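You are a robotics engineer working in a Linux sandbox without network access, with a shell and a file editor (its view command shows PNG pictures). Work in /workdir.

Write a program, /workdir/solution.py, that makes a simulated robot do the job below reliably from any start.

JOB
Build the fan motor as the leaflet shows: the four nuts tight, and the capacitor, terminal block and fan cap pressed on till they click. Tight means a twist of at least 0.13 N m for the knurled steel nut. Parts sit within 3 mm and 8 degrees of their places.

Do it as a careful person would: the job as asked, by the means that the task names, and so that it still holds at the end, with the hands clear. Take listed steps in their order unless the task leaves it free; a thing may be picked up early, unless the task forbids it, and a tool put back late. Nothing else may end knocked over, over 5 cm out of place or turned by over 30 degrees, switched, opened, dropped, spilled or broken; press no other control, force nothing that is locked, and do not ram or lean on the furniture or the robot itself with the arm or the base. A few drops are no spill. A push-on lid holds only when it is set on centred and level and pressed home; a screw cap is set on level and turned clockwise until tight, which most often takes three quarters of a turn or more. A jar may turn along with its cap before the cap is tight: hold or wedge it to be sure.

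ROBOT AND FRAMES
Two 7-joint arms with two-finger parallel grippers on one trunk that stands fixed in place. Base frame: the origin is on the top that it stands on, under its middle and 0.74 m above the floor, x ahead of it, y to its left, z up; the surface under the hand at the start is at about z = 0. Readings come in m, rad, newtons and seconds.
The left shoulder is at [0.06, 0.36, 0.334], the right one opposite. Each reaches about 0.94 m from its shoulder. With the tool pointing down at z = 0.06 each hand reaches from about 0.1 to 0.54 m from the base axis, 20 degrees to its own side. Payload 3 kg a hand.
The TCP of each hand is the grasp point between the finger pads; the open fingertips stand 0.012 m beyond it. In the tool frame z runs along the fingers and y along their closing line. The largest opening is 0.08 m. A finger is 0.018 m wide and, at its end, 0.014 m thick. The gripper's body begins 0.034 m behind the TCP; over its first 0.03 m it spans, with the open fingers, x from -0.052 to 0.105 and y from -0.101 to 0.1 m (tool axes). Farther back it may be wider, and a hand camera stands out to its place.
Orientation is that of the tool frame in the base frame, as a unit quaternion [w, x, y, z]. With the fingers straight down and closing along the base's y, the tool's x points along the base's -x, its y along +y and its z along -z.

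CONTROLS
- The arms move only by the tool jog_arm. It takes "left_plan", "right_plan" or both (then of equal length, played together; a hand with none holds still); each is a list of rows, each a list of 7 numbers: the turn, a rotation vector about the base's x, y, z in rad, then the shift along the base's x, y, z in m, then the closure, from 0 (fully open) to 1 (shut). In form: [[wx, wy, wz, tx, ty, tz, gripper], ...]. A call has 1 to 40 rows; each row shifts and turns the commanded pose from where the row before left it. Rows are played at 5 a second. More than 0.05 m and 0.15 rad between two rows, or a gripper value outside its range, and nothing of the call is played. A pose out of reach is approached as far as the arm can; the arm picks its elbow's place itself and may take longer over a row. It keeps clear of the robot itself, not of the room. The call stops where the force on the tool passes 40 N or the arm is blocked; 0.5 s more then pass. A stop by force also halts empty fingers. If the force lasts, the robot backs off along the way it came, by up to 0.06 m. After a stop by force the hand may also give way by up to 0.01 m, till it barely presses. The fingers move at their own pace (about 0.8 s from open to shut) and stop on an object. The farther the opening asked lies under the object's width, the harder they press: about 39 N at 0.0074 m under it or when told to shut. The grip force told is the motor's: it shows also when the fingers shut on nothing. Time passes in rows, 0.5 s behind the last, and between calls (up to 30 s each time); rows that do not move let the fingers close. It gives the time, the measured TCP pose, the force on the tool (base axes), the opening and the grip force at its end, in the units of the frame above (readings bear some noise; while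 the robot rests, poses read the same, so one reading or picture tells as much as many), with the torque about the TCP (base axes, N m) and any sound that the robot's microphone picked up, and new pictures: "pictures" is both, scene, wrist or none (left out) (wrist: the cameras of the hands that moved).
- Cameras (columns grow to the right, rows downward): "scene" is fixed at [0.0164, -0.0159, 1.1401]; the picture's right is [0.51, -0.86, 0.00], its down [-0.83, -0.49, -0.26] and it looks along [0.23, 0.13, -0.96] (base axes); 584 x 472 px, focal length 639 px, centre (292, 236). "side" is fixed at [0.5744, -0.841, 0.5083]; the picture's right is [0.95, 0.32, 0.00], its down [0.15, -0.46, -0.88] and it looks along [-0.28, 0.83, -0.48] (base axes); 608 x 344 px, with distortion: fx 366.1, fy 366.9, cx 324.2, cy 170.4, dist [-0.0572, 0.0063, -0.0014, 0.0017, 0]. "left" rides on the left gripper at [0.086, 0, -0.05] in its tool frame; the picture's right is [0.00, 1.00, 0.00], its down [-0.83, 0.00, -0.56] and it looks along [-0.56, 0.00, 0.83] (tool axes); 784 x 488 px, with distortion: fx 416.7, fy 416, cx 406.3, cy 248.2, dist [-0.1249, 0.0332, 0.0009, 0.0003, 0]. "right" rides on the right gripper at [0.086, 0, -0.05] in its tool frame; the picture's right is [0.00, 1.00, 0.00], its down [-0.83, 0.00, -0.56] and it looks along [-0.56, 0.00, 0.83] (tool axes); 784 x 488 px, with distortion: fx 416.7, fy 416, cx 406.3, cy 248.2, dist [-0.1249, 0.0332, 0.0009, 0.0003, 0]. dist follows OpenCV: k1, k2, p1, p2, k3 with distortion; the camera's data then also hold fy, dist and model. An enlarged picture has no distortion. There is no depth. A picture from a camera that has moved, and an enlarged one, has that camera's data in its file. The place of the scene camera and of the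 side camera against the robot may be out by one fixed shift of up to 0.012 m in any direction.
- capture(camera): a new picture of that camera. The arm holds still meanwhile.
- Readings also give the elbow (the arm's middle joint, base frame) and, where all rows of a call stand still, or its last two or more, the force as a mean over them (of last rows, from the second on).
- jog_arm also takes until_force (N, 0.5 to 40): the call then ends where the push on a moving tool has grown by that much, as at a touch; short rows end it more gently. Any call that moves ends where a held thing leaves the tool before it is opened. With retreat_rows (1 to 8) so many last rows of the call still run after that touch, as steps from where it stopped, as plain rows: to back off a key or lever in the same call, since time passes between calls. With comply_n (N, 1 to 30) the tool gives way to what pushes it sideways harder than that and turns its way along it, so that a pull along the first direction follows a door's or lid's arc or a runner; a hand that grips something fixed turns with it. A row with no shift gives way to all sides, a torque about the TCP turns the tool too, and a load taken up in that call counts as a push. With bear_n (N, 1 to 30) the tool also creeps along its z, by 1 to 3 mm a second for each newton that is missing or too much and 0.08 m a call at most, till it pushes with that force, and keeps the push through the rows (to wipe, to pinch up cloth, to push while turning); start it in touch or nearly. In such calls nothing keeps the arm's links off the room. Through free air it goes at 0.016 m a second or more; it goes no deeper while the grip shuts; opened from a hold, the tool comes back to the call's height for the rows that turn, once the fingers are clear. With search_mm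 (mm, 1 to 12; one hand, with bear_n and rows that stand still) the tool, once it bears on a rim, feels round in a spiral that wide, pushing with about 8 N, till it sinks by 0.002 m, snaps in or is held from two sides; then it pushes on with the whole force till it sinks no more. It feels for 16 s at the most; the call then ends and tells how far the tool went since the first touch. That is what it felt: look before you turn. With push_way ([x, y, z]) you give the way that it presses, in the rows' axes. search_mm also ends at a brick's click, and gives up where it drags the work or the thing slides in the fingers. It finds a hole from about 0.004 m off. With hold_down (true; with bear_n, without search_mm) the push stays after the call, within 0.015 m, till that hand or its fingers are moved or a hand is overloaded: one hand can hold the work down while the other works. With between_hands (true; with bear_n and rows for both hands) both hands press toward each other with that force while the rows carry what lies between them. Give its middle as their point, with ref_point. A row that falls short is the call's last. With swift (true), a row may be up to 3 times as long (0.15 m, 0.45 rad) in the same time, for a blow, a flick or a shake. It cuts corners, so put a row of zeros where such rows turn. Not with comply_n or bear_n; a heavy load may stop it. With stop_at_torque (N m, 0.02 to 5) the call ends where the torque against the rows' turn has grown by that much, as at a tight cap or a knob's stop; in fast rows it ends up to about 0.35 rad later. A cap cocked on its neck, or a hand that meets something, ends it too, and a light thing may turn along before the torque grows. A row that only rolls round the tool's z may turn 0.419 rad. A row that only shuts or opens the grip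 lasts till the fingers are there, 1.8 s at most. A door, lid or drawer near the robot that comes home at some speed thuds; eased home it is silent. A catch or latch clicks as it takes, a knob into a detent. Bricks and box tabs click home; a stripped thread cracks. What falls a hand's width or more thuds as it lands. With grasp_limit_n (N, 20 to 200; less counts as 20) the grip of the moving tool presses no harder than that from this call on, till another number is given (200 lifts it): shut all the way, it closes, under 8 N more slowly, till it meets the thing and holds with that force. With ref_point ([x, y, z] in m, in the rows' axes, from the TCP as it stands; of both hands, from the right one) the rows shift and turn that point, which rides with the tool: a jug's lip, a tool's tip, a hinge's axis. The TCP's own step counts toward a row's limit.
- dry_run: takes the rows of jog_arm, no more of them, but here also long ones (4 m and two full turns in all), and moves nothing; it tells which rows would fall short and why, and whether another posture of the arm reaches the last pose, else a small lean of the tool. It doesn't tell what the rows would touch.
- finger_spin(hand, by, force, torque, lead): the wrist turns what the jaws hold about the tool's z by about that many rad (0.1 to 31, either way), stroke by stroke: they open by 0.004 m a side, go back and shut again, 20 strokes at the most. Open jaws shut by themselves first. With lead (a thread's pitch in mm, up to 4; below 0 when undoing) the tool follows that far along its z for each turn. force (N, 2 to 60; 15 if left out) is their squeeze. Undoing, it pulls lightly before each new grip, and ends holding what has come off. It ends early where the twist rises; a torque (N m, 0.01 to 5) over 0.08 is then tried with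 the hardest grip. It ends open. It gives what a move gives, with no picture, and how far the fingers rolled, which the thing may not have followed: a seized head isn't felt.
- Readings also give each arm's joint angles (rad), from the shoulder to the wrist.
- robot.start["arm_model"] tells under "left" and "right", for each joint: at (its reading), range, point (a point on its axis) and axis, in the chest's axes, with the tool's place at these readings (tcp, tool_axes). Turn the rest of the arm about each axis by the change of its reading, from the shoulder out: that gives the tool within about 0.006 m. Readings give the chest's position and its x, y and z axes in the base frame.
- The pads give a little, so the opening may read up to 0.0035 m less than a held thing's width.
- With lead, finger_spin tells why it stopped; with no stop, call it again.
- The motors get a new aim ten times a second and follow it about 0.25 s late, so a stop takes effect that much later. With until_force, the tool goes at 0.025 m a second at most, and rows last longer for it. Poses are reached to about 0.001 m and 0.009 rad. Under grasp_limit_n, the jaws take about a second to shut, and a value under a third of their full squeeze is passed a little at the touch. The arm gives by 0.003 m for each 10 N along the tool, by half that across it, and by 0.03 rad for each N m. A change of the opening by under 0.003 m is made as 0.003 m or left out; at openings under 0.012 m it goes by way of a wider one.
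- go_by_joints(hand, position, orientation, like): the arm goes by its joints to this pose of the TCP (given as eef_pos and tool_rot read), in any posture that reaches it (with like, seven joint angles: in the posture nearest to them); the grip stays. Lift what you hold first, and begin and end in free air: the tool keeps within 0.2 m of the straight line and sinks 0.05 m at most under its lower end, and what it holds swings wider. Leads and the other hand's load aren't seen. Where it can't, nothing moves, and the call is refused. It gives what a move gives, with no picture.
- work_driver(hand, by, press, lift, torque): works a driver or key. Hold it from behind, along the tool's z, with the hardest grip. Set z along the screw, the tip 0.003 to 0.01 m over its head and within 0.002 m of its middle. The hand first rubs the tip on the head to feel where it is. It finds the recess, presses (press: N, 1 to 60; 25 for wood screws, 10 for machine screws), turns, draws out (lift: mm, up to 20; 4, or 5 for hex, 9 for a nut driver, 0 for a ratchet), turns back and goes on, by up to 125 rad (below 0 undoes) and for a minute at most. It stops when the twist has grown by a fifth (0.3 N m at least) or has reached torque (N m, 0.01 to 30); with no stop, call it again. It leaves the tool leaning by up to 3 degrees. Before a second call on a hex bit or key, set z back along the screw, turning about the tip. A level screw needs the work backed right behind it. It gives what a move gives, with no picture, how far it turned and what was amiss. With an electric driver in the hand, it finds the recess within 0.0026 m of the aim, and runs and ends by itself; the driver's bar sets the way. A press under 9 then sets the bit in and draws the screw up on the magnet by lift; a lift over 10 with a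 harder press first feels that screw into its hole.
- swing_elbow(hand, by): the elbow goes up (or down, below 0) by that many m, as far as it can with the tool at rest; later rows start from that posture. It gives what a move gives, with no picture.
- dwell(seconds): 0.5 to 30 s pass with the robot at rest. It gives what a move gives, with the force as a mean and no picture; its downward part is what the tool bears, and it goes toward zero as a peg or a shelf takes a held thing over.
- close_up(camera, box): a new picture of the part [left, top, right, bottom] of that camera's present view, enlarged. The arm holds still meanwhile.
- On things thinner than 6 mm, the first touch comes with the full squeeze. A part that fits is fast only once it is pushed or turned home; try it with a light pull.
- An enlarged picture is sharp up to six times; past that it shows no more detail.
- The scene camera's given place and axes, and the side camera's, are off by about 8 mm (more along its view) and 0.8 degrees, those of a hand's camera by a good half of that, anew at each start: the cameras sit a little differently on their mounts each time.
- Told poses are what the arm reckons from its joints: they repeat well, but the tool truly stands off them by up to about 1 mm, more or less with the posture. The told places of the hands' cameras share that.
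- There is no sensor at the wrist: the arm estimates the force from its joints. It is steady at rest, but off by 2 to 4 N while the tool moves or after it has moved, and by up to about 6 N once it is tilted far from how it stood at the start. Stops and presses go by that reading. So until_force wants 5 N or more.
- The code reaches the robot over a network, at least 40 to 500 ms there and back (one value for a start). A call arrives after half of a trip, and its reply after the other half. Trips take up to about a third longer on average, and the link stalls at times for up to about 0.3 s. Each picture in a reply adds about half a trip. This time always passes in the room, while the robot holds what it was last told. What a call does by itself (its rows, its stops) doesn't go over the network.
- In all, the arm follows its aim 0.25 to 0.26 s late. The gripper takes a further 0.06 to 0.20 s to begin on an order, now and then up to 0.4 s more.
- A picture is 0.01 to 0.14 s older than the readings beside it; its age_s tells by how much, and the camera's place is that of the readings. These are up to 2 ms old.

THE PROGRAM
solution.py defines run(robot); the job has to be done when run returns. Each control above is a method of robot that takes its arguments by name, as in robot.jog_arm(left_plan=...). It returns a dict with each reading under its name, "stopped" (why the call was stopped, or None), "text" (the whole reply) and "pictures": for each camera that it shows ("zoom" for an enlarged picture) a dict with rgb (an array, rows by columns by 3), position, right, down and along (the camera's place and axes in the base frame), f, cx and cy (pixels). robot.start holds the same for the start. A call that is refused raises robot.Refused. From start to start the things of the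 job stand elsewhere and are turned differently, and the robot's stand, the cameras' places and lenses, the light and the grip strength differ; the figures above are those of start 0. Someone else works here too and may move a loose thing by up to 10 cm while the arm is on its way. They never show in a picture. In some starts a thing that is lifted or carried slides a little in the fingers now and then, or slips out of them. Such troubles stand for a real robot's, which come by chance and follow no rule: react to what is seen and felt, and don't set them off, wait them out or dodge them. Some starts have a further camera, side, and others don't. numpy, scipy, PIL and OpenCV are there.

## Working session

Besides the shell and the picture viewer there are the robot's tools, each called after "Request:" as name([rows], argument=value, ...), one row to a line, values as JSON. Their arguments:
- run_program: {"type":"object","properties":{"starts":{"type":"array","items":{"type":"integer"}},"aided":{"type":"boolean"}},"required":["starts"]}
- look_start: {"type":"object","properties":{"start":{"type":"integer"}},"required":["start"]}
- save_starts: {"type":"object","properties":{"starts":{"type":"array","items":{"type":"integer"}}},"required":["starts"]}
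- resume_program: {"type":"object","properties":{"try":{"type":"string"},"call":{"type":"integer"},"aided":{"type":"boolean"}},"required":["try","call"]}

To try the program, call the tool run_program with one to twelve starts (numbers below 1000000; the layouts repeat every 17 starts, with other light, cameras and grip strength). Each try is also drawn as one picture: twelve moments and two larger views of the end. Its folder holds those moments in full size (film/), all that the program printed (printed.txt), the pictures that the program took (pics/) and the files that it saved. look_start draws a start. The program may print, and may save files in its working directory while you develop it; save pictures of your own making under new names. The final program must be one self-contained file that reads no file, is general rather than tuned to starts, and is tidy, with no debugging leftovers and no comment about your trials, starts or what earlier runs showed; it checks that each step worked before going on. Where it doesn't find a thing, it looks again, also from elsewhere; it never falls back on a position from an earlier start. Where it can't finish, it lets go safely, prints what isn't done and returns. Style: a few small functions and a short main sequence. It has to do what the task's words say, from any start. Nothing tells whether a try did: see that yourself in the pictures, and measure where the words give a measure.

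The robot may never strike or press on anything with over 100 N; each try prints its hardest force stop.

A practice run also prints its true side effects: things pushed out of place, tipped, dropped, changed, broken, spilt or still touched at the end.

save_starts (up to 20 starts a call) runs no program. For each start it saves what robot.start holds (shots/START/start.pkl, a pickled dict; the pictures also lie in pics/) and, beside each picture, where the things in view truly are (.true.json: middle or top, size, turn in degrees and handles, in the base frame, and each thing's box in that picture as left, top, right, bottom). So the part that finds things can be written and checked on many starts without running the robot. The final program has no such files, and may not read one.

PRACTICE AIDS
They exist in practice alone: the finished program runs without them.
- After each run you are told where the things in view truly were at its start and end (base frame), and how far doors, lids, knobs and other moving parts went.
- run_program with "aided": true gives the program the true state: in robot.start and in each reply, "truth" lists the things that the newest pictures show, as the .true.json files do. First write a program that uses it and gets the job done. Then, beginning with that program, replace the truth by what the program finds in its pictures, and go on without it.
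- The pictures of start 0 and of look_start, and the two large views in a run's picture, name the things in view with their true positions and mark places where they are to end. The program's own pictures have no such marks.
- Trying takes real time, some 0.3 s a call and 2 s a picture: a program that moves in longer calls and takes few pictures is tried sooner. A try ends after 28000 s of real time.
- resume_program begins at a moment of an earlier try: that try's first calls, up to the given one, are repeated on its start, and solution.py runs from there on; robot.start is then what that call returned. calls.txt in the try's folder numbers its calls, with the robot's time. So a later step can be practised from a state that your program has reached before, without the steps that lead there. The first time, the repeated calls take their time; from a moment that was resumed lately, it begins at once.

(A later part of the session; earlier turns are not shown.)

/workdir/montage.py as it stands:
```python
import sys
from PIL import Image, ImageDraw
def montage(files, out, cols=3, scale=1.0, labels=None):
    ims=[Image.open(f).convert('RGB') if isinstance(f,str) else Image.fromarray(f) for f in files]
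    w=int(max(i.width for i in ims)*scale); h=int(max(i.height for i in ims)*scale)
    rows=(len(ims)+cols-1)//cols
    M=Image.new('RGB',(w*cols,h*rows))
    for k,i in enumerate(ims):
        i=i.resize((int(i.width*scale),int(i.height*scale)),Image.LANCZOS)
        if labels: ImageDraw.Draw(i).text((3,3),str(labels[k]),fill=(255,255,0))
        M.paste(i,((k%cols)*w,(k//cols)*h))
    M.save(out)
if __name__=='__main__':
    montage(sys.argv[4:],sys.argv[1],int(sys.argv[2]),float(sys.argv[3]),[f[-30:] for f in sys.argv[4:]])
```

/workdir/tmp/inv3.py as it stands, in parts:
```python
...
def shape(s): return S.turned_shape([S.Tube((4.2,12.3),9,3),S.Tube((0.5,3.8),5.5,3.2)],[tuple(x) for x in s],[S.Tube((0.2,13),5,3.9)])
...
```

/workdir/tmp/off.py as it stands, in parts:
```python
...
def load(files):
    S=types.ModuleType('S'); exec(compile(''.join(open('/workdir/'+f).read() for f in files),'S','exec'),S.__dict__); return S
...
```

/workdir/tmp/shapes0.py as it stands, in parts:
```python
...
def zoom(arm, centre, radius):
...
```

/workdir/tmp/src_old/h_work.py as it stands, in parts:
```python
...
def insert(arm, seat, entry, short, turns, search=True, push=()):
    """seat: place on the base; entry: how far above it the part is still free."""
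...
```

View /workdir/runs/037_start111/film.png

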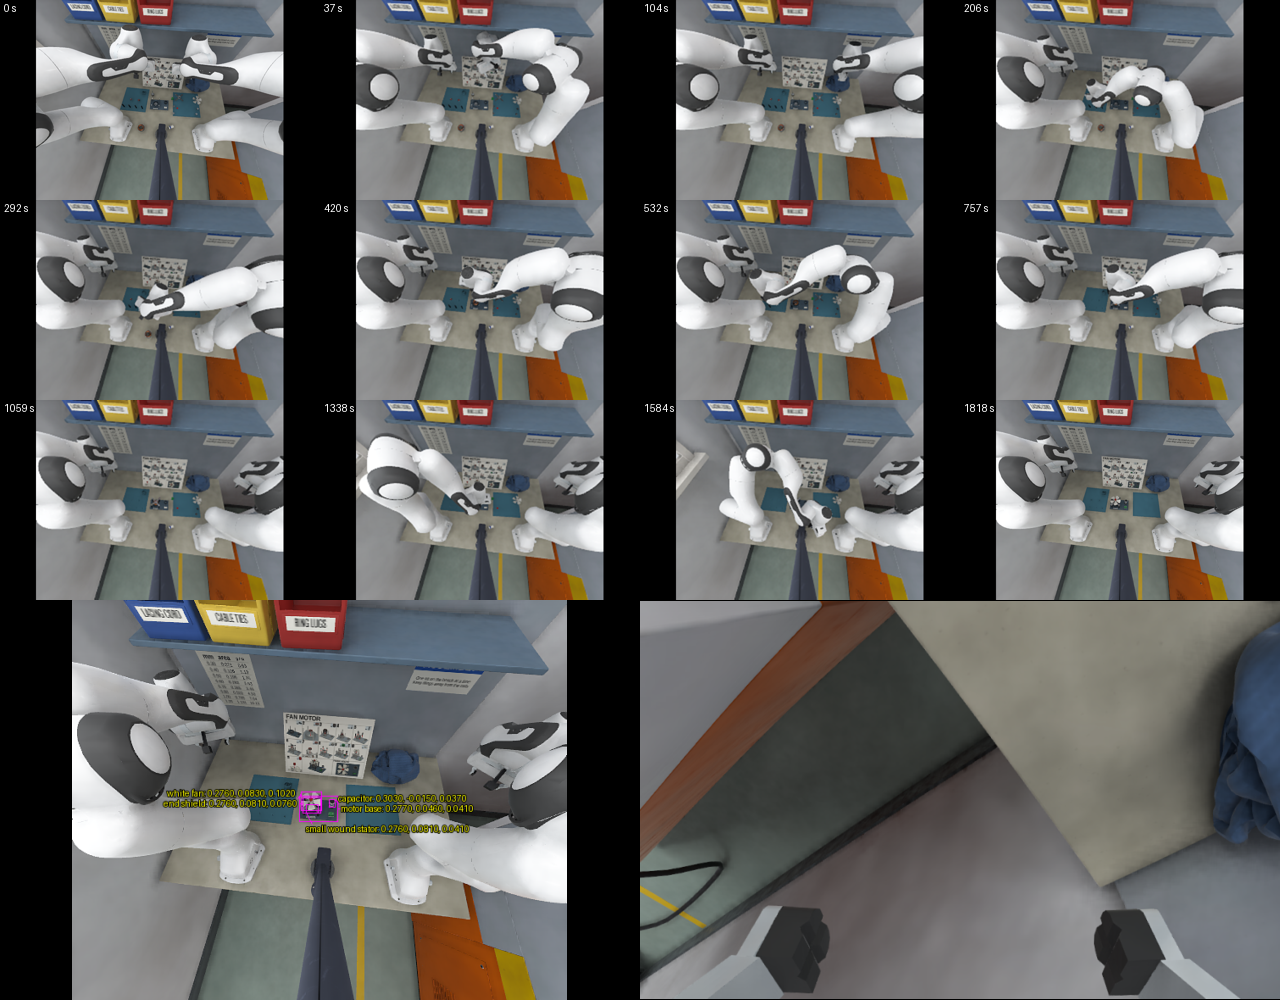

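```bash
cd /workdir; cat > tmp/ends.py <<'EOF'
import sys,glob,os,json,pickle,numpy as np,cv2
sys.path.insert(0,'/workdir'); from montage import montage
ims=[];labs=[]
for d in sorted(glob.glob(f'runs/{sys.argv[1]}_start*')):
    im=cv2.imread(sorted(glob.glob(d+'/film/*.png'))[-1])[...,::-1].astype(float)
    r,g,b=im.transpose(2,0,1); green=cv2.GaussianBlur(((g>1.35*r)&(g>1.25*b)&(g>50)).astype(np.float32),(0,0),2)
    white=cv2.GaussianBlur(((r>1.6*g)&(r>1.6*b)&(r>70)).astype(np.float32),(0,0),1.5)
    near=cv2.dilate(white,np.ones((61,61)))
    y,x=np.unravel_index((green*near).argmax(),green.shape); c=np.pad(im,((45,45),(45,45),(0,0)))[y:y+90,x:x+90].astype(np.uint8)
    last=sorted(glob.glob(d+'/pics/*zoom.png'),key=lambda f:int(os.path.basename(f).split('_')[0]))[-1]
    ims+=[cv2.resize(c,(250,250),interpolation=cv2.INTER_CUBIC),cv2.resize(cv2.imread(last)[...,::-1],(250,int(250*.62)),interpolation=cv2.INTER_AREA)]; labs+=[d[-8:],'last look']
montage(ims,'tmp/m.png',6,1,labs)
EOF
python3 tmp/ends.py 037; grep -n -A14 -B10 "passed its limit" runs/037_start111/log.txt | cut -c1-250; echo; grep -B3 -A3 -i "40 N\|limit" runs/037_start109/log.txt | cut -c1-330
```

```text
40-[87 258s cpu143 w804]   see recognise stator fit 0 like 0.73 clear 1.0 [ 36.63 177.28   0.24  -0.89  -0.12  -0.09]  [1.71, 1.38, 1.71, 0.48, 0.61, 0.71, 0.7, 0.63, 0.66, 0.9, 0.88, 0.82, 0.95, 0.93, 0.91, 0.68, 0.6, 0.63, 0.69, 0.64, 0.7]
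41-[89 262s cpu144 w810]   see refine stator fit 0.72 like 0.67 clear 1.0 [ 36.44 177.24  -1.    -0.92   2.29  -0.14] d [-0.14 -0.05 -1.24] 
42-[91 267s cpu144 w820]   see refine stator fit 0.0 like -0.06 clear 0.85 [ 36.45 177.23  -1.04  -0.98   2.16  -0.2 ] d [ 0.01 -0.01 -0.03] 
43-[91 267s cpu144 w820] TROUBLE the stator is not where it was in advance take_part pick refine
44-[98 297s cpu157 w876] PICK right stator [ 36.49 177.26  22.  ] top [ 76.53 137.22 210.  ] tool [   35.19   178.56    39.88 -2641.76  1094.25   702.76] slant [0. 0. 0.] [ 1.11 -0.03  0.4   2.52  0.98  0.48 -1.69]
45-[99 297s cpu159 w880]   see recognise stator fit 0 like -0.05 clear 1.0 [ 36.49 177.26  -1.    -0.     0.    -0.14]  [-0.05, -0.03, -0.04, -0.03, -0.03, -0.0, -0.03, -0.03, -0.02, -0.03, -0.03, -0.01, 0.02, -0.04, -0.03, 0.0, -0.02, 0.03, 0.02, -0
46-[99 297s cpu159 w880] TROUBLE the stator is gone from its place in build advance take_part pick
47-[102 302s cpu159 w887]   fell into place False
48-[102 302s cpu159 w887] FIND stator [ 36.49 177.26  22.  ]
49-[106 309s cpu160 w902]   cand stator 0.61@[ -9. 108.  21.]
50:[109 319s cpu163 w921]    > go_by_joints  stopped (right hand): the force on the tool passed its limit at 40 N (the readings are from after the stop); the commanded pose is now the measured one
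51:[109 319s cpu163 w921] TROUBLE stopped (right hand): the force on the tool passed its limit at 40 N (the readings are from after the stop); the commanded pose is now the measured one in view reach travel travel
52-[109 319s cpu163 w921]   no view right [ -8.82 108.11  20.64]
53-[116 335s cpu167 w952]   see recognise stator fit 0 like 0.74 clear 1.0 [ -8.44 108.27   0.29  -0.39  -1.11  -0.12]  [1.73, 1.3, 1.72, 0.61, 0.72, 0.75, 0.7, 0.63, 0.7, 0.88, 0.95, 0.86, 0.92, 0.87, 0.92, 0.74, 0.67, 0.68, 0.74, 0.74, 0.79]
54-[117 354s cpu181 w994] PICK right stator [ -8.46 108.28  23.29] top [-27.35 136.45 175.  ] tool [   -7.29   106.5     41.14  2501.52 -1337.38   640.49] slant [0. 0. 0.] [-0.29 -0.74  1.97  1.97  0.44  1.36 -0.73]
55-[118 354s cpu183 w1000]   see recognise stator fit 0 like 0.66 clear 1.0 [ -8.6  108.21   0.36   0.35  -0.16  99.87]  [1.63, 1.27, 1.65, 0.65, 0.66, 0.68, 0.63, 0.6, 0.74, 0.83, 0.86, 0.81, 0.86, 0.9, 0.89, 0.72, 0.64, 0.65, 0.67, 0.79, 0.78]
56-[120 358s cpu183 w1006]   see refine stator fit 0.85 like 0.66 clear 1.0 [ -8.67 108.15   0.25  -0.57   0.23  99.86] d [-0.07 -0.04 -0.1 ] 
57-[122 363s cpu184 w1015]   see refine stator fit 0.75 like 0.65 clear 0.84 [ -8.69 108.11   0.21  -1.61   0.08  99.85] d [-0.03 -0.01 -0.04] 
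58-[123 366s cpu184 w1019]   gripped stator 57.6 want 57.68 N 31.0 [1.7 1.9 0.7]
59-[125 370s cpu184 w1032] INSTALL right stator (-35, 0, 18)
60-[128 380s cpu189 w1061]    > REFUSED go_by_joints it found no way there; nothing moved
61-[129 380s cpu189 w1062]    > REFUSED go_by_joints it found no way there; nothing moved
62-[131 382s cpu189 w1066]    > REFUSED go_by_joints it found no way there; nothing moved
63-[132 382s cpu189 w1067]    > REFUSED go_by_joints it found no way there; nothing moved
64-[133 384s cpu189 w1069]    > jog_arm  right hand out of reach, approached as far as the arm can: row 1 (row 1: the arm would meet the robot's body; short by 0.007 m and 0.017 rad)
65-[134 385s cpu189 w1071]    > jog_arm  right hand out of reach, approached as far as the arm can: row 1 (row 1: the arm would meet the robot's body; short by 0.025 m and 0.07 rad)

[71 206s cpu89 w613]   held bearing gap 20.3 [ -0.32   0.05 -16.05   0.23   1.18 391.67] change [ 0.    0.02  0.   -0.   -0.   -0.  ]
[72 206s cpu90 w617]   see check_base base fit 0.8 like 0.69 clear 0.84 [  366.69   -96.51    -1.93     1.49     1.91 -1673.88] d [ 0.25 -0.11 -1.93] 
[73 211s cpu90 w624]   lowered [-0.4   0.45 -1.39] [0.  0.4 0.4] [0.91 0.49 0.02 2.29 0.   0.38 0.96] ''
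[74 212s cpu90 w627]    > jog_arm  stopped in row 1 (left hand): the force on the tool passed its limit at 40 N (the readings are from after the stop); the commanded pose is now the measured one
[74 212s cpu90 w627]   let go 24.3 [0.3 2.  0.6] ''
[75 216s cpu90 w633] MEND bearing
[78 220s cpu91 w644]   see check_base base fit 0.74 like 0.76 clear 0.96 [  366.     -96.82    -1.4     -1.61    -0.38 -1675.69] d [-0.66 -0.26 -1.4 ] 
```

View /workdir/tmp/m.png

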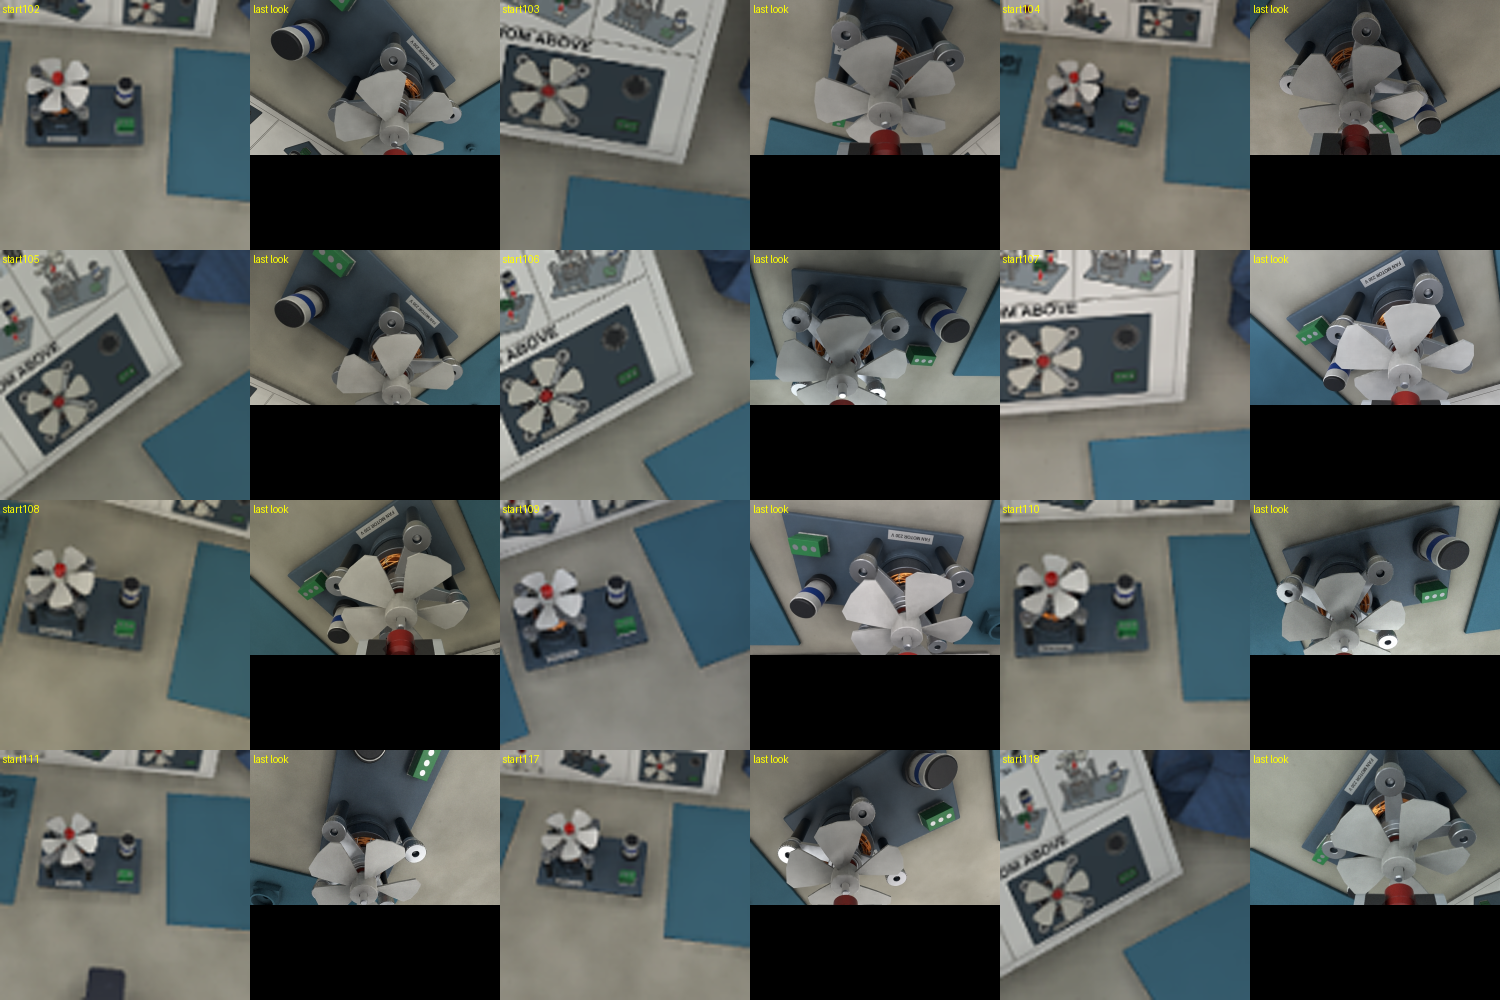

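```bash
cd /workdir; cat > tmp/ends.py <<'EOF'
import sys,glob,os,json,pickle,numpy as np,cv2
sys.path.insert(0,'/workdir'); from montage import montage
ims=[];labs=[]
for d in sorted(glob.glob(f'runs/{sys.argv[1]}_start*')):
    if len(sys.argv)>2 and d.split('start')[1] not in sys.argv[2:]: continue
    im=cv2.imread(sorted(glob.glob(d+'/film/*.png'))[-1])[...,::-1].astype(float)
    r,g,b=im.transpose(2,0,1); green=cv2.GaussianBlur(((g>1.35*r)&(g>1.25*b)&(g>50)).astype(np.float32),(0,0),2)
    red=cv2.GaussianBlur(((r>1.6*g)&(r>1.6*b)&(r>70)).astype(np.float32),(0,0),1.5)
    y,x=np.unravel_index((green*cv2.dilate(red,np.ones((61,61)))).argmax(),green.shape); y+=25
    c=np.pad(im,((110,110),(110,110),(0,0)))[y+30:y+190,x+30:x+190].astype(np.uint8)
    ims+=[cv2.resize(c,(380,380),interpolation=cv2.INTER_CUBIC)]; labs+=[d[-8:]]
montage(ims,'tmp/m.png',min(len(ims),4),1,labs)
EOF
python3 tmp/ends.py 037 103 105 106 107 118; sed -n 66,90p runs/037_start111/log.txt | cut -c1-220; grep -n "^10[5-9] \|^11[0-6] " runs/037_start111/calls.txt | cut -c1-200
```

```text
[134 385s cpu189 w1071] TROUBLE the right hand fell short in travel travel travel travel move
[135 386s cpu189 w1074] INSTALL right stator (-35, 0, 18)
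[141 398s cpu191 w1103]   see check_load stator fit 0.85 like 0.7 clear 0.85 [ 215.34   64.43  168.28   -9.08  -26.48 1349.71] d [ 0.15 -0.26 -0.13] 
[141 398s cpu191 w1103]   held stator gap 57.6 [   21.54     0.     -35.82   509.91  -308.67 -2003.32] change [ 0.    0.33  0.   -0.    0.   -0.  ]
[142 398s cpu191 w1108]   see check_base base fit 0.9 like 0.68 clear 0.99 [  277.49    45.24     0.51     0.29    -0.05 -1531.18] d [ 0.33 -0.66  0.51] 
[144 401s cpu191 w1118]   see check_load stator fit 0.77 like 0.6 clear 0.85 [ 276.52   80.8    46.49  -19.55  -23.02 1349.14] d [ 0.07  0.07 -0.18] 
[144 401s cpu191 w1118]   held stator gap 57.6 [   21.54     0.33   -35.82   509.91  -308.67 -2003.32] change [ 0.    0.03  0.   -0.    0.   -0.  ]
[145 401s cpu192 w1124]   see check_base base fit 0.55 like 0.53 clear 0.56 [  277.49    45.26     0.44     0.51     0.37 -1531.18] d [ 0.   -0.01  0.44] 
[146 407s cpu192 w1133]   lowered [-0.15  0.09 -0.81] [ 2.9 -0.3 -0.1] [ 1.93  0.54 -0.83  2.44 -1.12  0.02 -1.05] ''
[147 408s cpu192 w1138]   let go 61.6 [ 1.2 -1.2  1.7] ''
[149 410s cpu192 w1146]   proud stator -0.21 fit 0.87 like 0.69 clear 1.0 [-0.03  0.05 -0.31 -6.83 -0.46 -0.  ] 
[150 414s cpu192 w1150] STEP 2 rotor
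[152 421s cpu197 w1166] PICK right rotor [373.5  124.89  50.61] top [373.41 125.05 210.  ] tool [ 373.47  124.94   74.11 3124.4  -307.73    2.36] slant [0. 0. 0.] [ 0.99  0.24  0.01  2.09 -0.01  0.81 -1.94]
[153 421s cpu202 w1181]   see recognise rotor fit 0 like 0.61 clear 1.0 [374.19 123.71  -2.79  -1.96 -11.49 100.07]  [1.49, 1.27, 1.49, 0.32, 0.38, 0.35, 0.39, 0.36, 0.64, 0.36, 0.37, 0.76, 0.42, 0.51, 0.75, 0.48, 0.36, 
[155 429s cpu202 w1192]   see refine rotor fit 0.9 like 0.63 clear 1.0 [374.44 123.78  -1.61  -1.37  -9.26 100.08] d [0.37 0.05 1.18] 
[157 435s cpu202 w1202]   see refine rotor fit 0.91 like 0.52 clear 0.91 [374.52 123.67  -0.32  -0.07  -2.12 100.08] d [ 0.45 -0.16  1.3 ] 
[158 437s cpu202 w1204]   gripped rotor 7.5 want 7.78 N 31.2 [ 1.  -0.6  0.9]
[160 441s cpu203 w1215] INSTALL right rotor (-35, 0, 15)
[162 445s cpu204 w1227]   see check_load rotor fit 0.96 like 0.56 clear 0.9 [275.95  79.91 137.02   1.28   0.85 303.28] d [ 0.06 -0.2   0.02] 
[162 445s cpu204 w1227]   held rotor gap 7.5 [   -0.46    -0.     -73.52    -0.06     0.01 -2845.89] change [ 0.    0.15 -0.   -0.    0.   -0.  ]
[163 445s cpu205 w1232]   see check_base base fit 0.89 like 0.64 clear 0.78 [  277.58    45.63     0.14     1.22    -0.1  -1531.7 ] d [0.05 0.34 0.14] 
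[165 448s cpu205 w1242]   see check_load rotor fit 0.96 like 0.49 clear 0.9 [275.87  80.32  71.04   2.69  -0.47 302.93] d [ 0.11 -0.07  0.06] 
[165 448s cpu205 w1242]   held rotor gap 7.5 [   -0.46     0.15   -73.52    -0.06     0.01 -2845.89] change [ 0.   -0.05  0.   -0.    0.   -0.  ]
[166 448s cpu206 w1245]   see check_base base fit 0.87 like 0.64 clear 0.75 [  277.54    45.61     0.14     1.46    -0.03 -1532.28] d [-0.08 -0.06  0.14] 
[167 455s cpu206 w1258]    > jog_arm {'until_force': 7} stopped in row 19 (right hand): 
105:105 309.2 s go_by_joints
106:106 309.6 s close_up
107:107 315.7 s go_by_joints
108:108 317.5 s go_by_joints
109:109 319.1 s go_by_joints
110:110 323.6 s go_by_joints
111:111 325.5 s go_by_joints
112:112 328.3 s go_by_joints
113:113 331.8 s go_by_joints
114:114 333.5 s go_by_joints
115:115 335.3 s go_by_joints
116:116 335.7 s close_up
```

View /workdir/tmp/m.png

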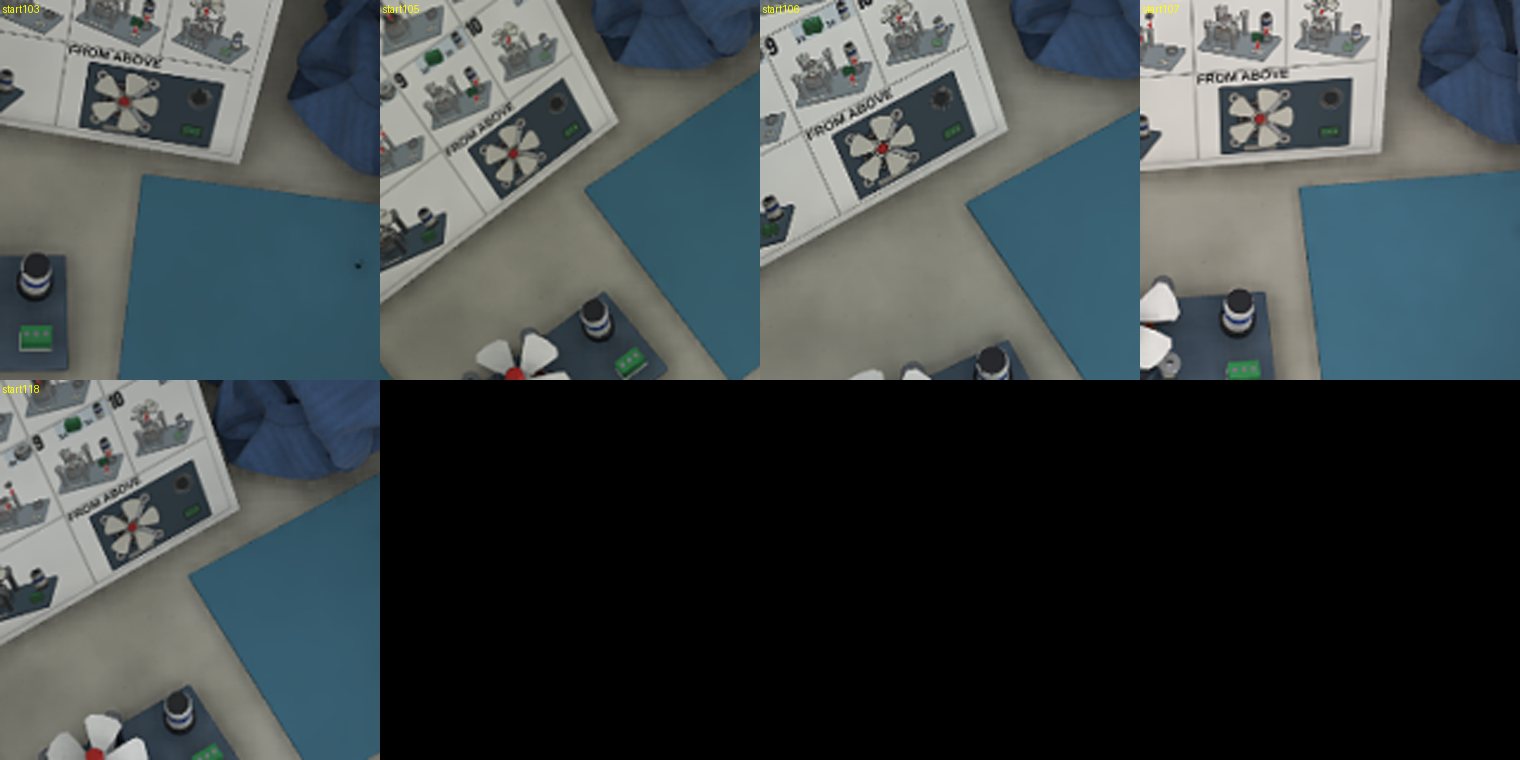

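```bash
cd /workdir; ls runs/037_start103/pics | head -5; cat > tmp/ends.py <<'EOF'
import sys,glob,os,json,pickle,numpy as np,cv2
sys.path.insert(0,'/workdir'); from montage import montage
BASE={0:(358,75),1:(290,49),2:(360,90),3:(340,90),4:(270,90),5:(290,-10),6:(290,90),7:(366,-97),8:(362,-13),9:(277,46),15:(354,90),16:(344,-14)}
BASE.update(eval(os.environ.get('BASE','{}')))
ims=[];labs=[]
for d in sorted(glob.glob(f'runs/{sys.argv[1]}_start*')):
    n=d.split('start')[1]
    if len(sys.argv)>2 and n not in sys.argv[2:]: continue
    im=cv2.imread(sorted(glob.glob(d+'/film/*.png'))[-1])[...,::-1]
    f=glob.glob(d+'/pics/*scene.json')[0]; j=json.load(open(f)); k=im.shape[1]/cv2.imread(f[:-4]+'png').shape[1]
    v=np.array([*BASE[int(n)%17],50])/1000-j['position']; z=v@j['along']
    x,y=int(k*(j['cx']+j['f']*(v@j['right'])/z)),int(k*(j['cy']+j['f']*(v@j['down'])/z)); h=int(k*j['f']*.13/z)
    c=np.pad(im,((h,h),(h,h),(0,0)))[y:y+2*h,x:x+2*h]
    ims+=[cv2.resize(c,(300,300),interpolation=cv2.INTER_CUBIC)]; labs+=[d[-8:]]
montage(ims,'tmp/m.png',min(len(ims),4),1,labs)
EOF
python3 tmp/ends.py 037 103 105 106 107 118
```

```text
000_left.json
000_left.png
000_right.json
000_right.png
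000_scene.json
```

View /workdir/tmp/m.png

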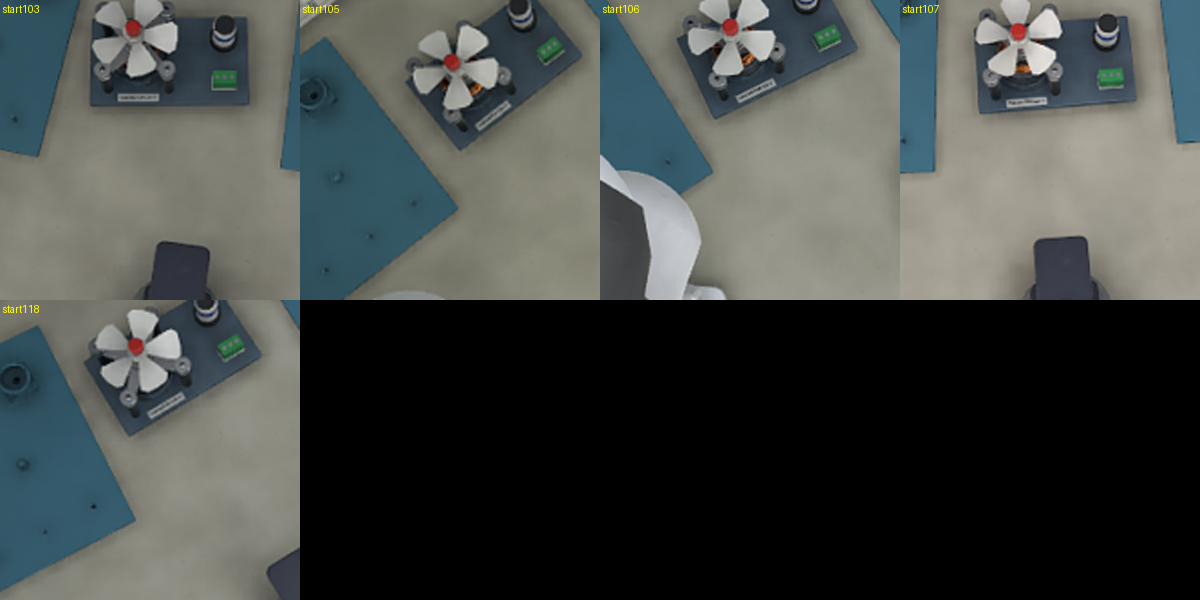

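```bash
cd /workdir; for d in runs/03[2-47]_start*; do grep -H -A1 "> .*passed its limit" $d/log.txt | sed 's/runs.//; s/.log.txt//; s/the force on the tool passed its limit at//; s/(the readings.*measured one//' | cut -c1-170; done; echo; cat runs/03[2-47]_start*/log.txt | grep -B3 "MEND bearing" | grep -B1 "let go" | grep lowered | awk -F'[][]' '{print $4}' | awk '{print $3}' | sort -n | tr '\n' ' '; echo; for d in runs/03[2-47]_start*; do grep -B4 "MEND bearing" $d/log.txt | grep check_base | awk -F'[][]' '{print $4}' | awk '{printf "%s ",$3}'; done; echo; grep -A12 "met something" runs/037_start118/log.txt | cut -c1-200 | head -8; grep -B6 "met something" runs/037_start118/log.txt | cut -c1-230
```

```text
033_start70:[475 1124s cpu177 w1700]    > jog_arm {'until_force': 8} stopped in row 16 (right hand):  40 N 
033_start70-[475 1124s cpu177 w1700]      at [ 212.2 -146.8   21.5] [-2.4  0.9  1.2] [-0.26, -0.12, 0.14] gap 42.0
033_start71:[279 605s cpu98 w849]    > jog_arm {'until_force': 7} stopped in row 23 (left hand):  40 N 
033_start71-[279 605s cpu98 w849]      at [341.  124.9  97.8] [-2.2 -1.   3. ] [0.06, -0.19, 0.01] gap 20.4
033_start74:[524 1194s cpu194 w1815]    > jog_arm {'until_force': 8} stopped in row 14 (right hand):  40 N 
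033_start74-[524 1194s cpu194 w1815]      at [ 169.3 -106.5   21. ] [ 1.4 -0.1  5.3] [-0.52, 0.19, -0.04] gap 42.9
033_start79:[111 212s cpu53 w395]    > jog_arm {'bear_n': 10, 'search_mm': 3} stopped in row 2 (left hand):  40 N 
033_start79-[111 212s cpu53 w395]      at [288.2 144.1  49.4] [-1.7 -1.9 -6. ] [0.28, -0.3, -0.02] gap 57.5
034_start100:[85 190s cpu74 w481]    > go_by_joints  stopped (right hand):  40 N 
034_start100-[85 190s cpu74 w481] TROUBLE stopped (right hand):  40 N  in view reach travel travel
034_start97:[525 1407s cpu371 w3212]    > jog_arm {'bear_n': 22} stopped in row 3 (right hand):  40 N 
034_start97-[525 1407s cpu371 w3212]      at [315.3  24.   35.1] [-0.8 -0.1  2. ] [0.09, -0.1, 0.08] gap 13.9
037_start109:[74 212s cpu90 w627]    > jog_arm  stopped in row 1 (left hand):  40 N 
037_start109-[74 212s cpu90 w627]   let go 24.3 [0.3 2.  0.6] ''
037_start111:[109 319s cpu163 w921]    > go_by_joints  stopped (right hand):  40 N 
037_start111-[109 319s cpu163 w921] TROUBLE stopped (right hand):  40 N  in view reach travel travel

-2.46 -2.12 -2.08 -1.84 -1.79 -1.74 -1.73 -1.68 -1.65 -1.51 -1.46 -1.46 -1.44 -1.43 -1.36 -1.29 -1.29 -1.25 -1.23 -1.21 -1.15 -1.14 -1.06 -1.03 -1.03 -0.94 -0.93 -0.92 -0.9 -0.89 -0.82 -0.66 -0.62 -0.61 -0.6 -0.58 -0.54 -0.54 -0.52 -0.5 -0.44 -0.41 -0.3 -0.19 -0.17 -0.16 0.09 
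-0.47 0.06 -0.04 -0.65 0.2 -0.03 0.6 -0.17 -0.68 -1.47 -0.86 0.19 -0.71 0.16 -0.27 -0.28 0.11 -1.47 -0.88 -0.52 -0.31 -0.38 -0.58 -0.14 -0.25 -0.5 -0.39 -0.14 0.53 -0.75 -0.3 0.15 -0.34 -0.47 -0.6 -0.49 -0.32 -0.25 -0.76 -0.39 0.03 -0.17 -0.87 -1.93 -0.68 0.54 0.07 -0.82 
[99 230s cpu80 w666] TROUBLE the fingers met something on the way to the stator in build advance take_part pick
[105 248s cpu88 w700] PICK left stator [195.86 420.17  21.93] top [317.95 369.6  210.  ] tool [  198.02   419.27    39.74  -458.43 -2304.68  -193.82] slant [ 44.35 -18.37  60.  ] [-0.04 -0.17  0.15  2
[106 248s cpu91 w704]   see recognise stator fit 0 like 0.7 clear 1.0 [ 195.19  420.6    -2.17   -2.67   -5.79 -100.02]  [1.54, 1.16, 1.34, 0.6, 0.7, 0.82, 0.58, 0.59, 0.7, 0.83, 0.82, 0.73, 0.84, 0.8
[108 253s cpu91 w711]   see refine stator fit 0.93 like 0.76 clear 1.0 [ 195.27  420.58   -1.72   -0.47   -4.24 -100.04] d [ 0.11 -0.07  0.45] 
[110 258s cpu91 w722]   see refine stator fit 0.78 like 0.53 clear 0.78 [ 195.35  420.42   -1.47   -2.13   -4.27 -100.03] d [ 0.08 -0.13  0.25] 
[111 261s cpu91 w726]   gripped stator 57.8 want 57.73 N 41.4 [-1.  -0.4 -1. ]
[113 265s cpu91 w737] SET left
[117 274s cpu93 w760]   see check_load stator fit 0.85 like 0.59 clear 0.78 [ 188.4  -210.51   50.63    3.88   -2.81  293.02] d [-0.08 -0.48  0.39] 
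[94 221s cpu78 w647] PICK left stator [195.72 420.8   21.38] top [200.14 422.72 210.  ] tool [  200.14   422.72    38.58   422.85 -2139.17   229.07] slant [0. 0. 0.] [-1.37 -0.56  1.04  2.81  0.26  1.66 -0.39]
[95 221s cpu80 w652]   see recognise stator fit 0 like 0.74 clear 1.0 [ 195.94  420.41   -1.12    0.6    -1.65 -100.1 ]  [1.71, 1.29, 1.67, 0.54, 0.56, 0.56, 0.55, 0.64, 0.55, 0.83, 0.87, 0.92, 0.89, 0.89, 0.75, 0.56, 0.74, 0.61, 
[97 225s cpu80 w659]   see refine stator fit 0.96 like 0.59 clear 0.95 [ 195.87  420.15   -1.07   -0.71   -0.4  -100.11] d [-0.04 -0.24  0.05] 
[98 229s cpu80 w664]    > jog_arm {'until_force': 8} the left forearm leant on something, up to 33 N
[98 229s cpu80 w664]    > jog_arm {'until_force': 8} stopped in row 10 (left hand): the arm was blocked (forearm on something outside); the commanded pose is now the measured one
[98 229s cpu80 w664]      at [200.3 421.4  79.1] [-0.7 -0.1 -0.7] [0.06, -0.19, 0.09] gap 74.9
[99 230s cpu80 w666] TROUBLE the fingers met something on the way to the stator in build advance take_part pick
--
[611 1598s cpu373 w3493]   set down [ 288.9  -219.13   33.22] [ 0. -0.  1.]
[615 1610s cpu377 w3511] PICK left capacitor [ 288.9  -219.13   33.22] top [ 288.9  -219.13  210.  ] tool [  288.9   -219.13    54.72  -911.96 -3006.32     0.  ] slant [0. 0. 0.] [ 1.21  0.36 -0.02  1.91  0.01  0.87  0.6 ]
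[616 1610s cpu379 w3514]   see recognise capacitor fit 0 like 0.62 clear 1.0 [ 277.43 -240.48   17.01 -838.1  1402.95  838.22]  [0.69, 0.82, 1.5, 1.51, 0.51, 0.7, 0.46, 0.47, 0.57, 0.59, 0.35, 0.72, 0.6, 0.67, 0.51, 0.54, 0.54, 0.
[618 1615s cpu379 w3519]   see refine capacitor fit 0.91 like 0.68 clear 1.0 [ 277.24 -240.63   17.51 -837.47 1407.45  834.32] d [-0.11 -0.19  0.4 ] 
[619 1618s cpu379 w3522]    > jog_arm {'until_force': 8} stopped in row 13 (left hand): 
[619 1618s cpu379 w3522]      at [ 289.4 -220.    42.4] [-1.  -1.5 -1.1] [0.24, -0.1, -0.06] gap 16.3
[620 1619s cpu379 w3523] TROUBLE the fingers met something on the way to the capacitor in build advance take_part pick
```

```bash
cd /workdir; cat > solution.py <<'EOF'
import pickle
def run(robot):
    s=robot.start
    pickle.dump({k:v for k,v in s.items() if k!='pictures'},open('at.pkl','wb'))
    print(s['text'][:1500])
    robot.capture(camera='scene'); robot.capture(camera='right')
    try: robot.capture(camera='side')
    except Exception as e: print(e)
EOF
```

```text
(no output)
```

Request:
resume_program(try="037_start111", call=109)

```text
start 111: the program ran to its end; ended at 321 s after 3 calls; force stops 1, the hardest at 40 N; side effects: none; picture: runs/038_start111/film.png
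truly, at the start (base frame, m): motor base middle [0.277, 0.046, 0.041], turned -88.0 degrees; ball bearing middle [0.3, 0.335, 0.017], turned -90.0 degrees; ball bearing middle [0.3, 0.255, 0.017], turned -90.0 degrees; small wound stator middle [0.036, 0.178, 0.023], turned 111.0 degrees; rotor middle [0.374, 0.124, 0.052], turned 133.0 degrees; distance sleeve middle [0.22, 0.385, 0.034], turned -90.0 degrees; distance sleeve middle [0.22, 0.325, 0.034], turned -90.0 degrees; distance sleeve middle [0.22, 0.265, 0.034], turned -90.0 degrees; distance sleeve middle [0.22, 0.205, 0.034], turned -90.0 degrees; end shield middle [0.38, -0.147, 0.015], turned -88.0 degrees; white fan middle [0.368, -0.328, 0.014], turned 136.0 degrees; knurled steel nut middle [0.273, -0.098, 0.013], turned 141.0 degrees; knurled steel nut middle [0.201, -0.096, 0.013], turned 89.0 degrees; knurled steel nut middle [0.273, -0.327, 0.013], turned 133.0 degrees; knurled steel nut middle [0.218, -0.312, 0.013], turned -88.0 degrees; capacitor middle [0.073, -0.078, 0.013], turned 116.0 degrees
truly, at the end (base frame, m): motor base middle [0.277, 0.046, 0.041], turned -88.0 degrees; ball bearing middle [0.3, 0.335, 0.017], turned -90.0 degrees; ball bearing middle [0.276, 0.081, 0.021], turned -108.0 degrees; small wound stator middle [-0.009, 0.108, 0.023], turned 111.0 degrees; rotor middle [0.374, 0.124, 0.052], turned 133.0 degrees; distance sleeve middle [0.22, 0.385, 0.034], turned -90.0 degrees; distance sleeve middle [0.22, 0.325, 0.034], turned -90.0 degrees; distance sleeve middle [0.22, 0.265, 0.034], turned -90.0 degrees; distance sleeve middle [0.22, 0.205, 0.034], turned -90.0 degrees; end shield middle [0.38, -0.147, 0.015], turned -88.0 degrees; white fan middle [0.368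, -0.328, 0.014], turned 136.0 degrees; knurled steel nut middle [0.273, -0.098, 0.013], turned 141.0 degrees; knurled steel nut middle [0.201, -0.096, 0.013], turned 89.0 degrees; knurled steel nut middle [0.273, -0.327, 0.013], turned 133.0 degrees; knurled steel nut middle [0.218, -0.312, 0.013], turned -88.0 degrees; capacitor middle [0.073, -0.078, 0.013], turned 116.0 degrees
time_s: 319.1
left_eef_pos: [0.4233, 0.5028, 0.25]
left_tool_rot: [0.0, -0.186, 0.983, 0.0]
left_wrist_force: [0.2, 0.5, -0.9]
left_moment: [-0.04, -0.03, 0.0]
left_finger_gap: 0.08
left_grasp_force: 0.1
left_joint angles: [-0.356, -0.363, -0.019, 2.684, -0.009, 0.82, 0.005]
left_elbow: [0.0271, 0.349, 0.6591]
right_eef_pos: [0.3981, 0.1242, 0.7624]
right_tool_rot: [0.486, -0.171, 0.767, 0.381]
right_wrist_force: [-3.8, 1.6, 3.0]
right_moment: [-0.45, 0.8, -0.11]
right_finger_gap: 0.0796
right_grasp_force: 0.0
right_joint angles: [0.187, -0.403, 0.665, 1.897, 0.541, 0.248, 0.138]
right_elbow: [-0.0131, -0.322, 0.65]
chest position: [-0.0001, -0.0001, 0.334]
chest axes: [[1.0, -0.0001, 0.0001], [0.0001, 1.0, 0.0], [-0.0001, 0.0, 1.0]]
head pan, tilt: [0.11, 1.108]
stops so far: 1, the hardest at 40 N
stopped (right hand): the force on the tool passed its limit at 40 N (the readings are from after the stop); the commanded pose is now the measured one
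```

```bash
cd /workdir; cat src/*.py > solution.py; ls runs/038_start111/pics | tail -8; python3 montage.py tmp/m.png 2 1.0 $(ls runs/038_start111/pics/*.png | tail -3); grep leaflet runs/037_start111/log.txt runs/037_start118/log.txt | cut -c1-150; cat runs/03[2-47]_start*/log.txt | grep -c "leant"; grep -H "leant\|blocked" runs/03[2-47]_start*/log.txt | cut -c1-200
```

```text
136_scene.json
136_scene.png
137_right.json
137_right.png
138_side.json
138_side.png
runs/037_start111/log.txt:[27 50s cpu12 w120] leaflet [  481.22    33.38     6.01     0.   -1047.2      0.  ]
runs/037_start118/log.txt:[27 42s cpu12 w116] leaflet [  525.89   -29.07     6.02     0.   -1047.2      0.  ]
1
runs/037_start118/log.txt:[98 229s cpu80 w664]    > jog_arm {'until_force': 8} the left forearm leant on something, up to 33 N
runs/037_start118/log.txt:[98 229s cpu80 w664]    > jog_arm {'until_force': 8} stopped in row 10 (left hand): the arm was blocked (forearm on something outside); the commanded pose is now the measured
```

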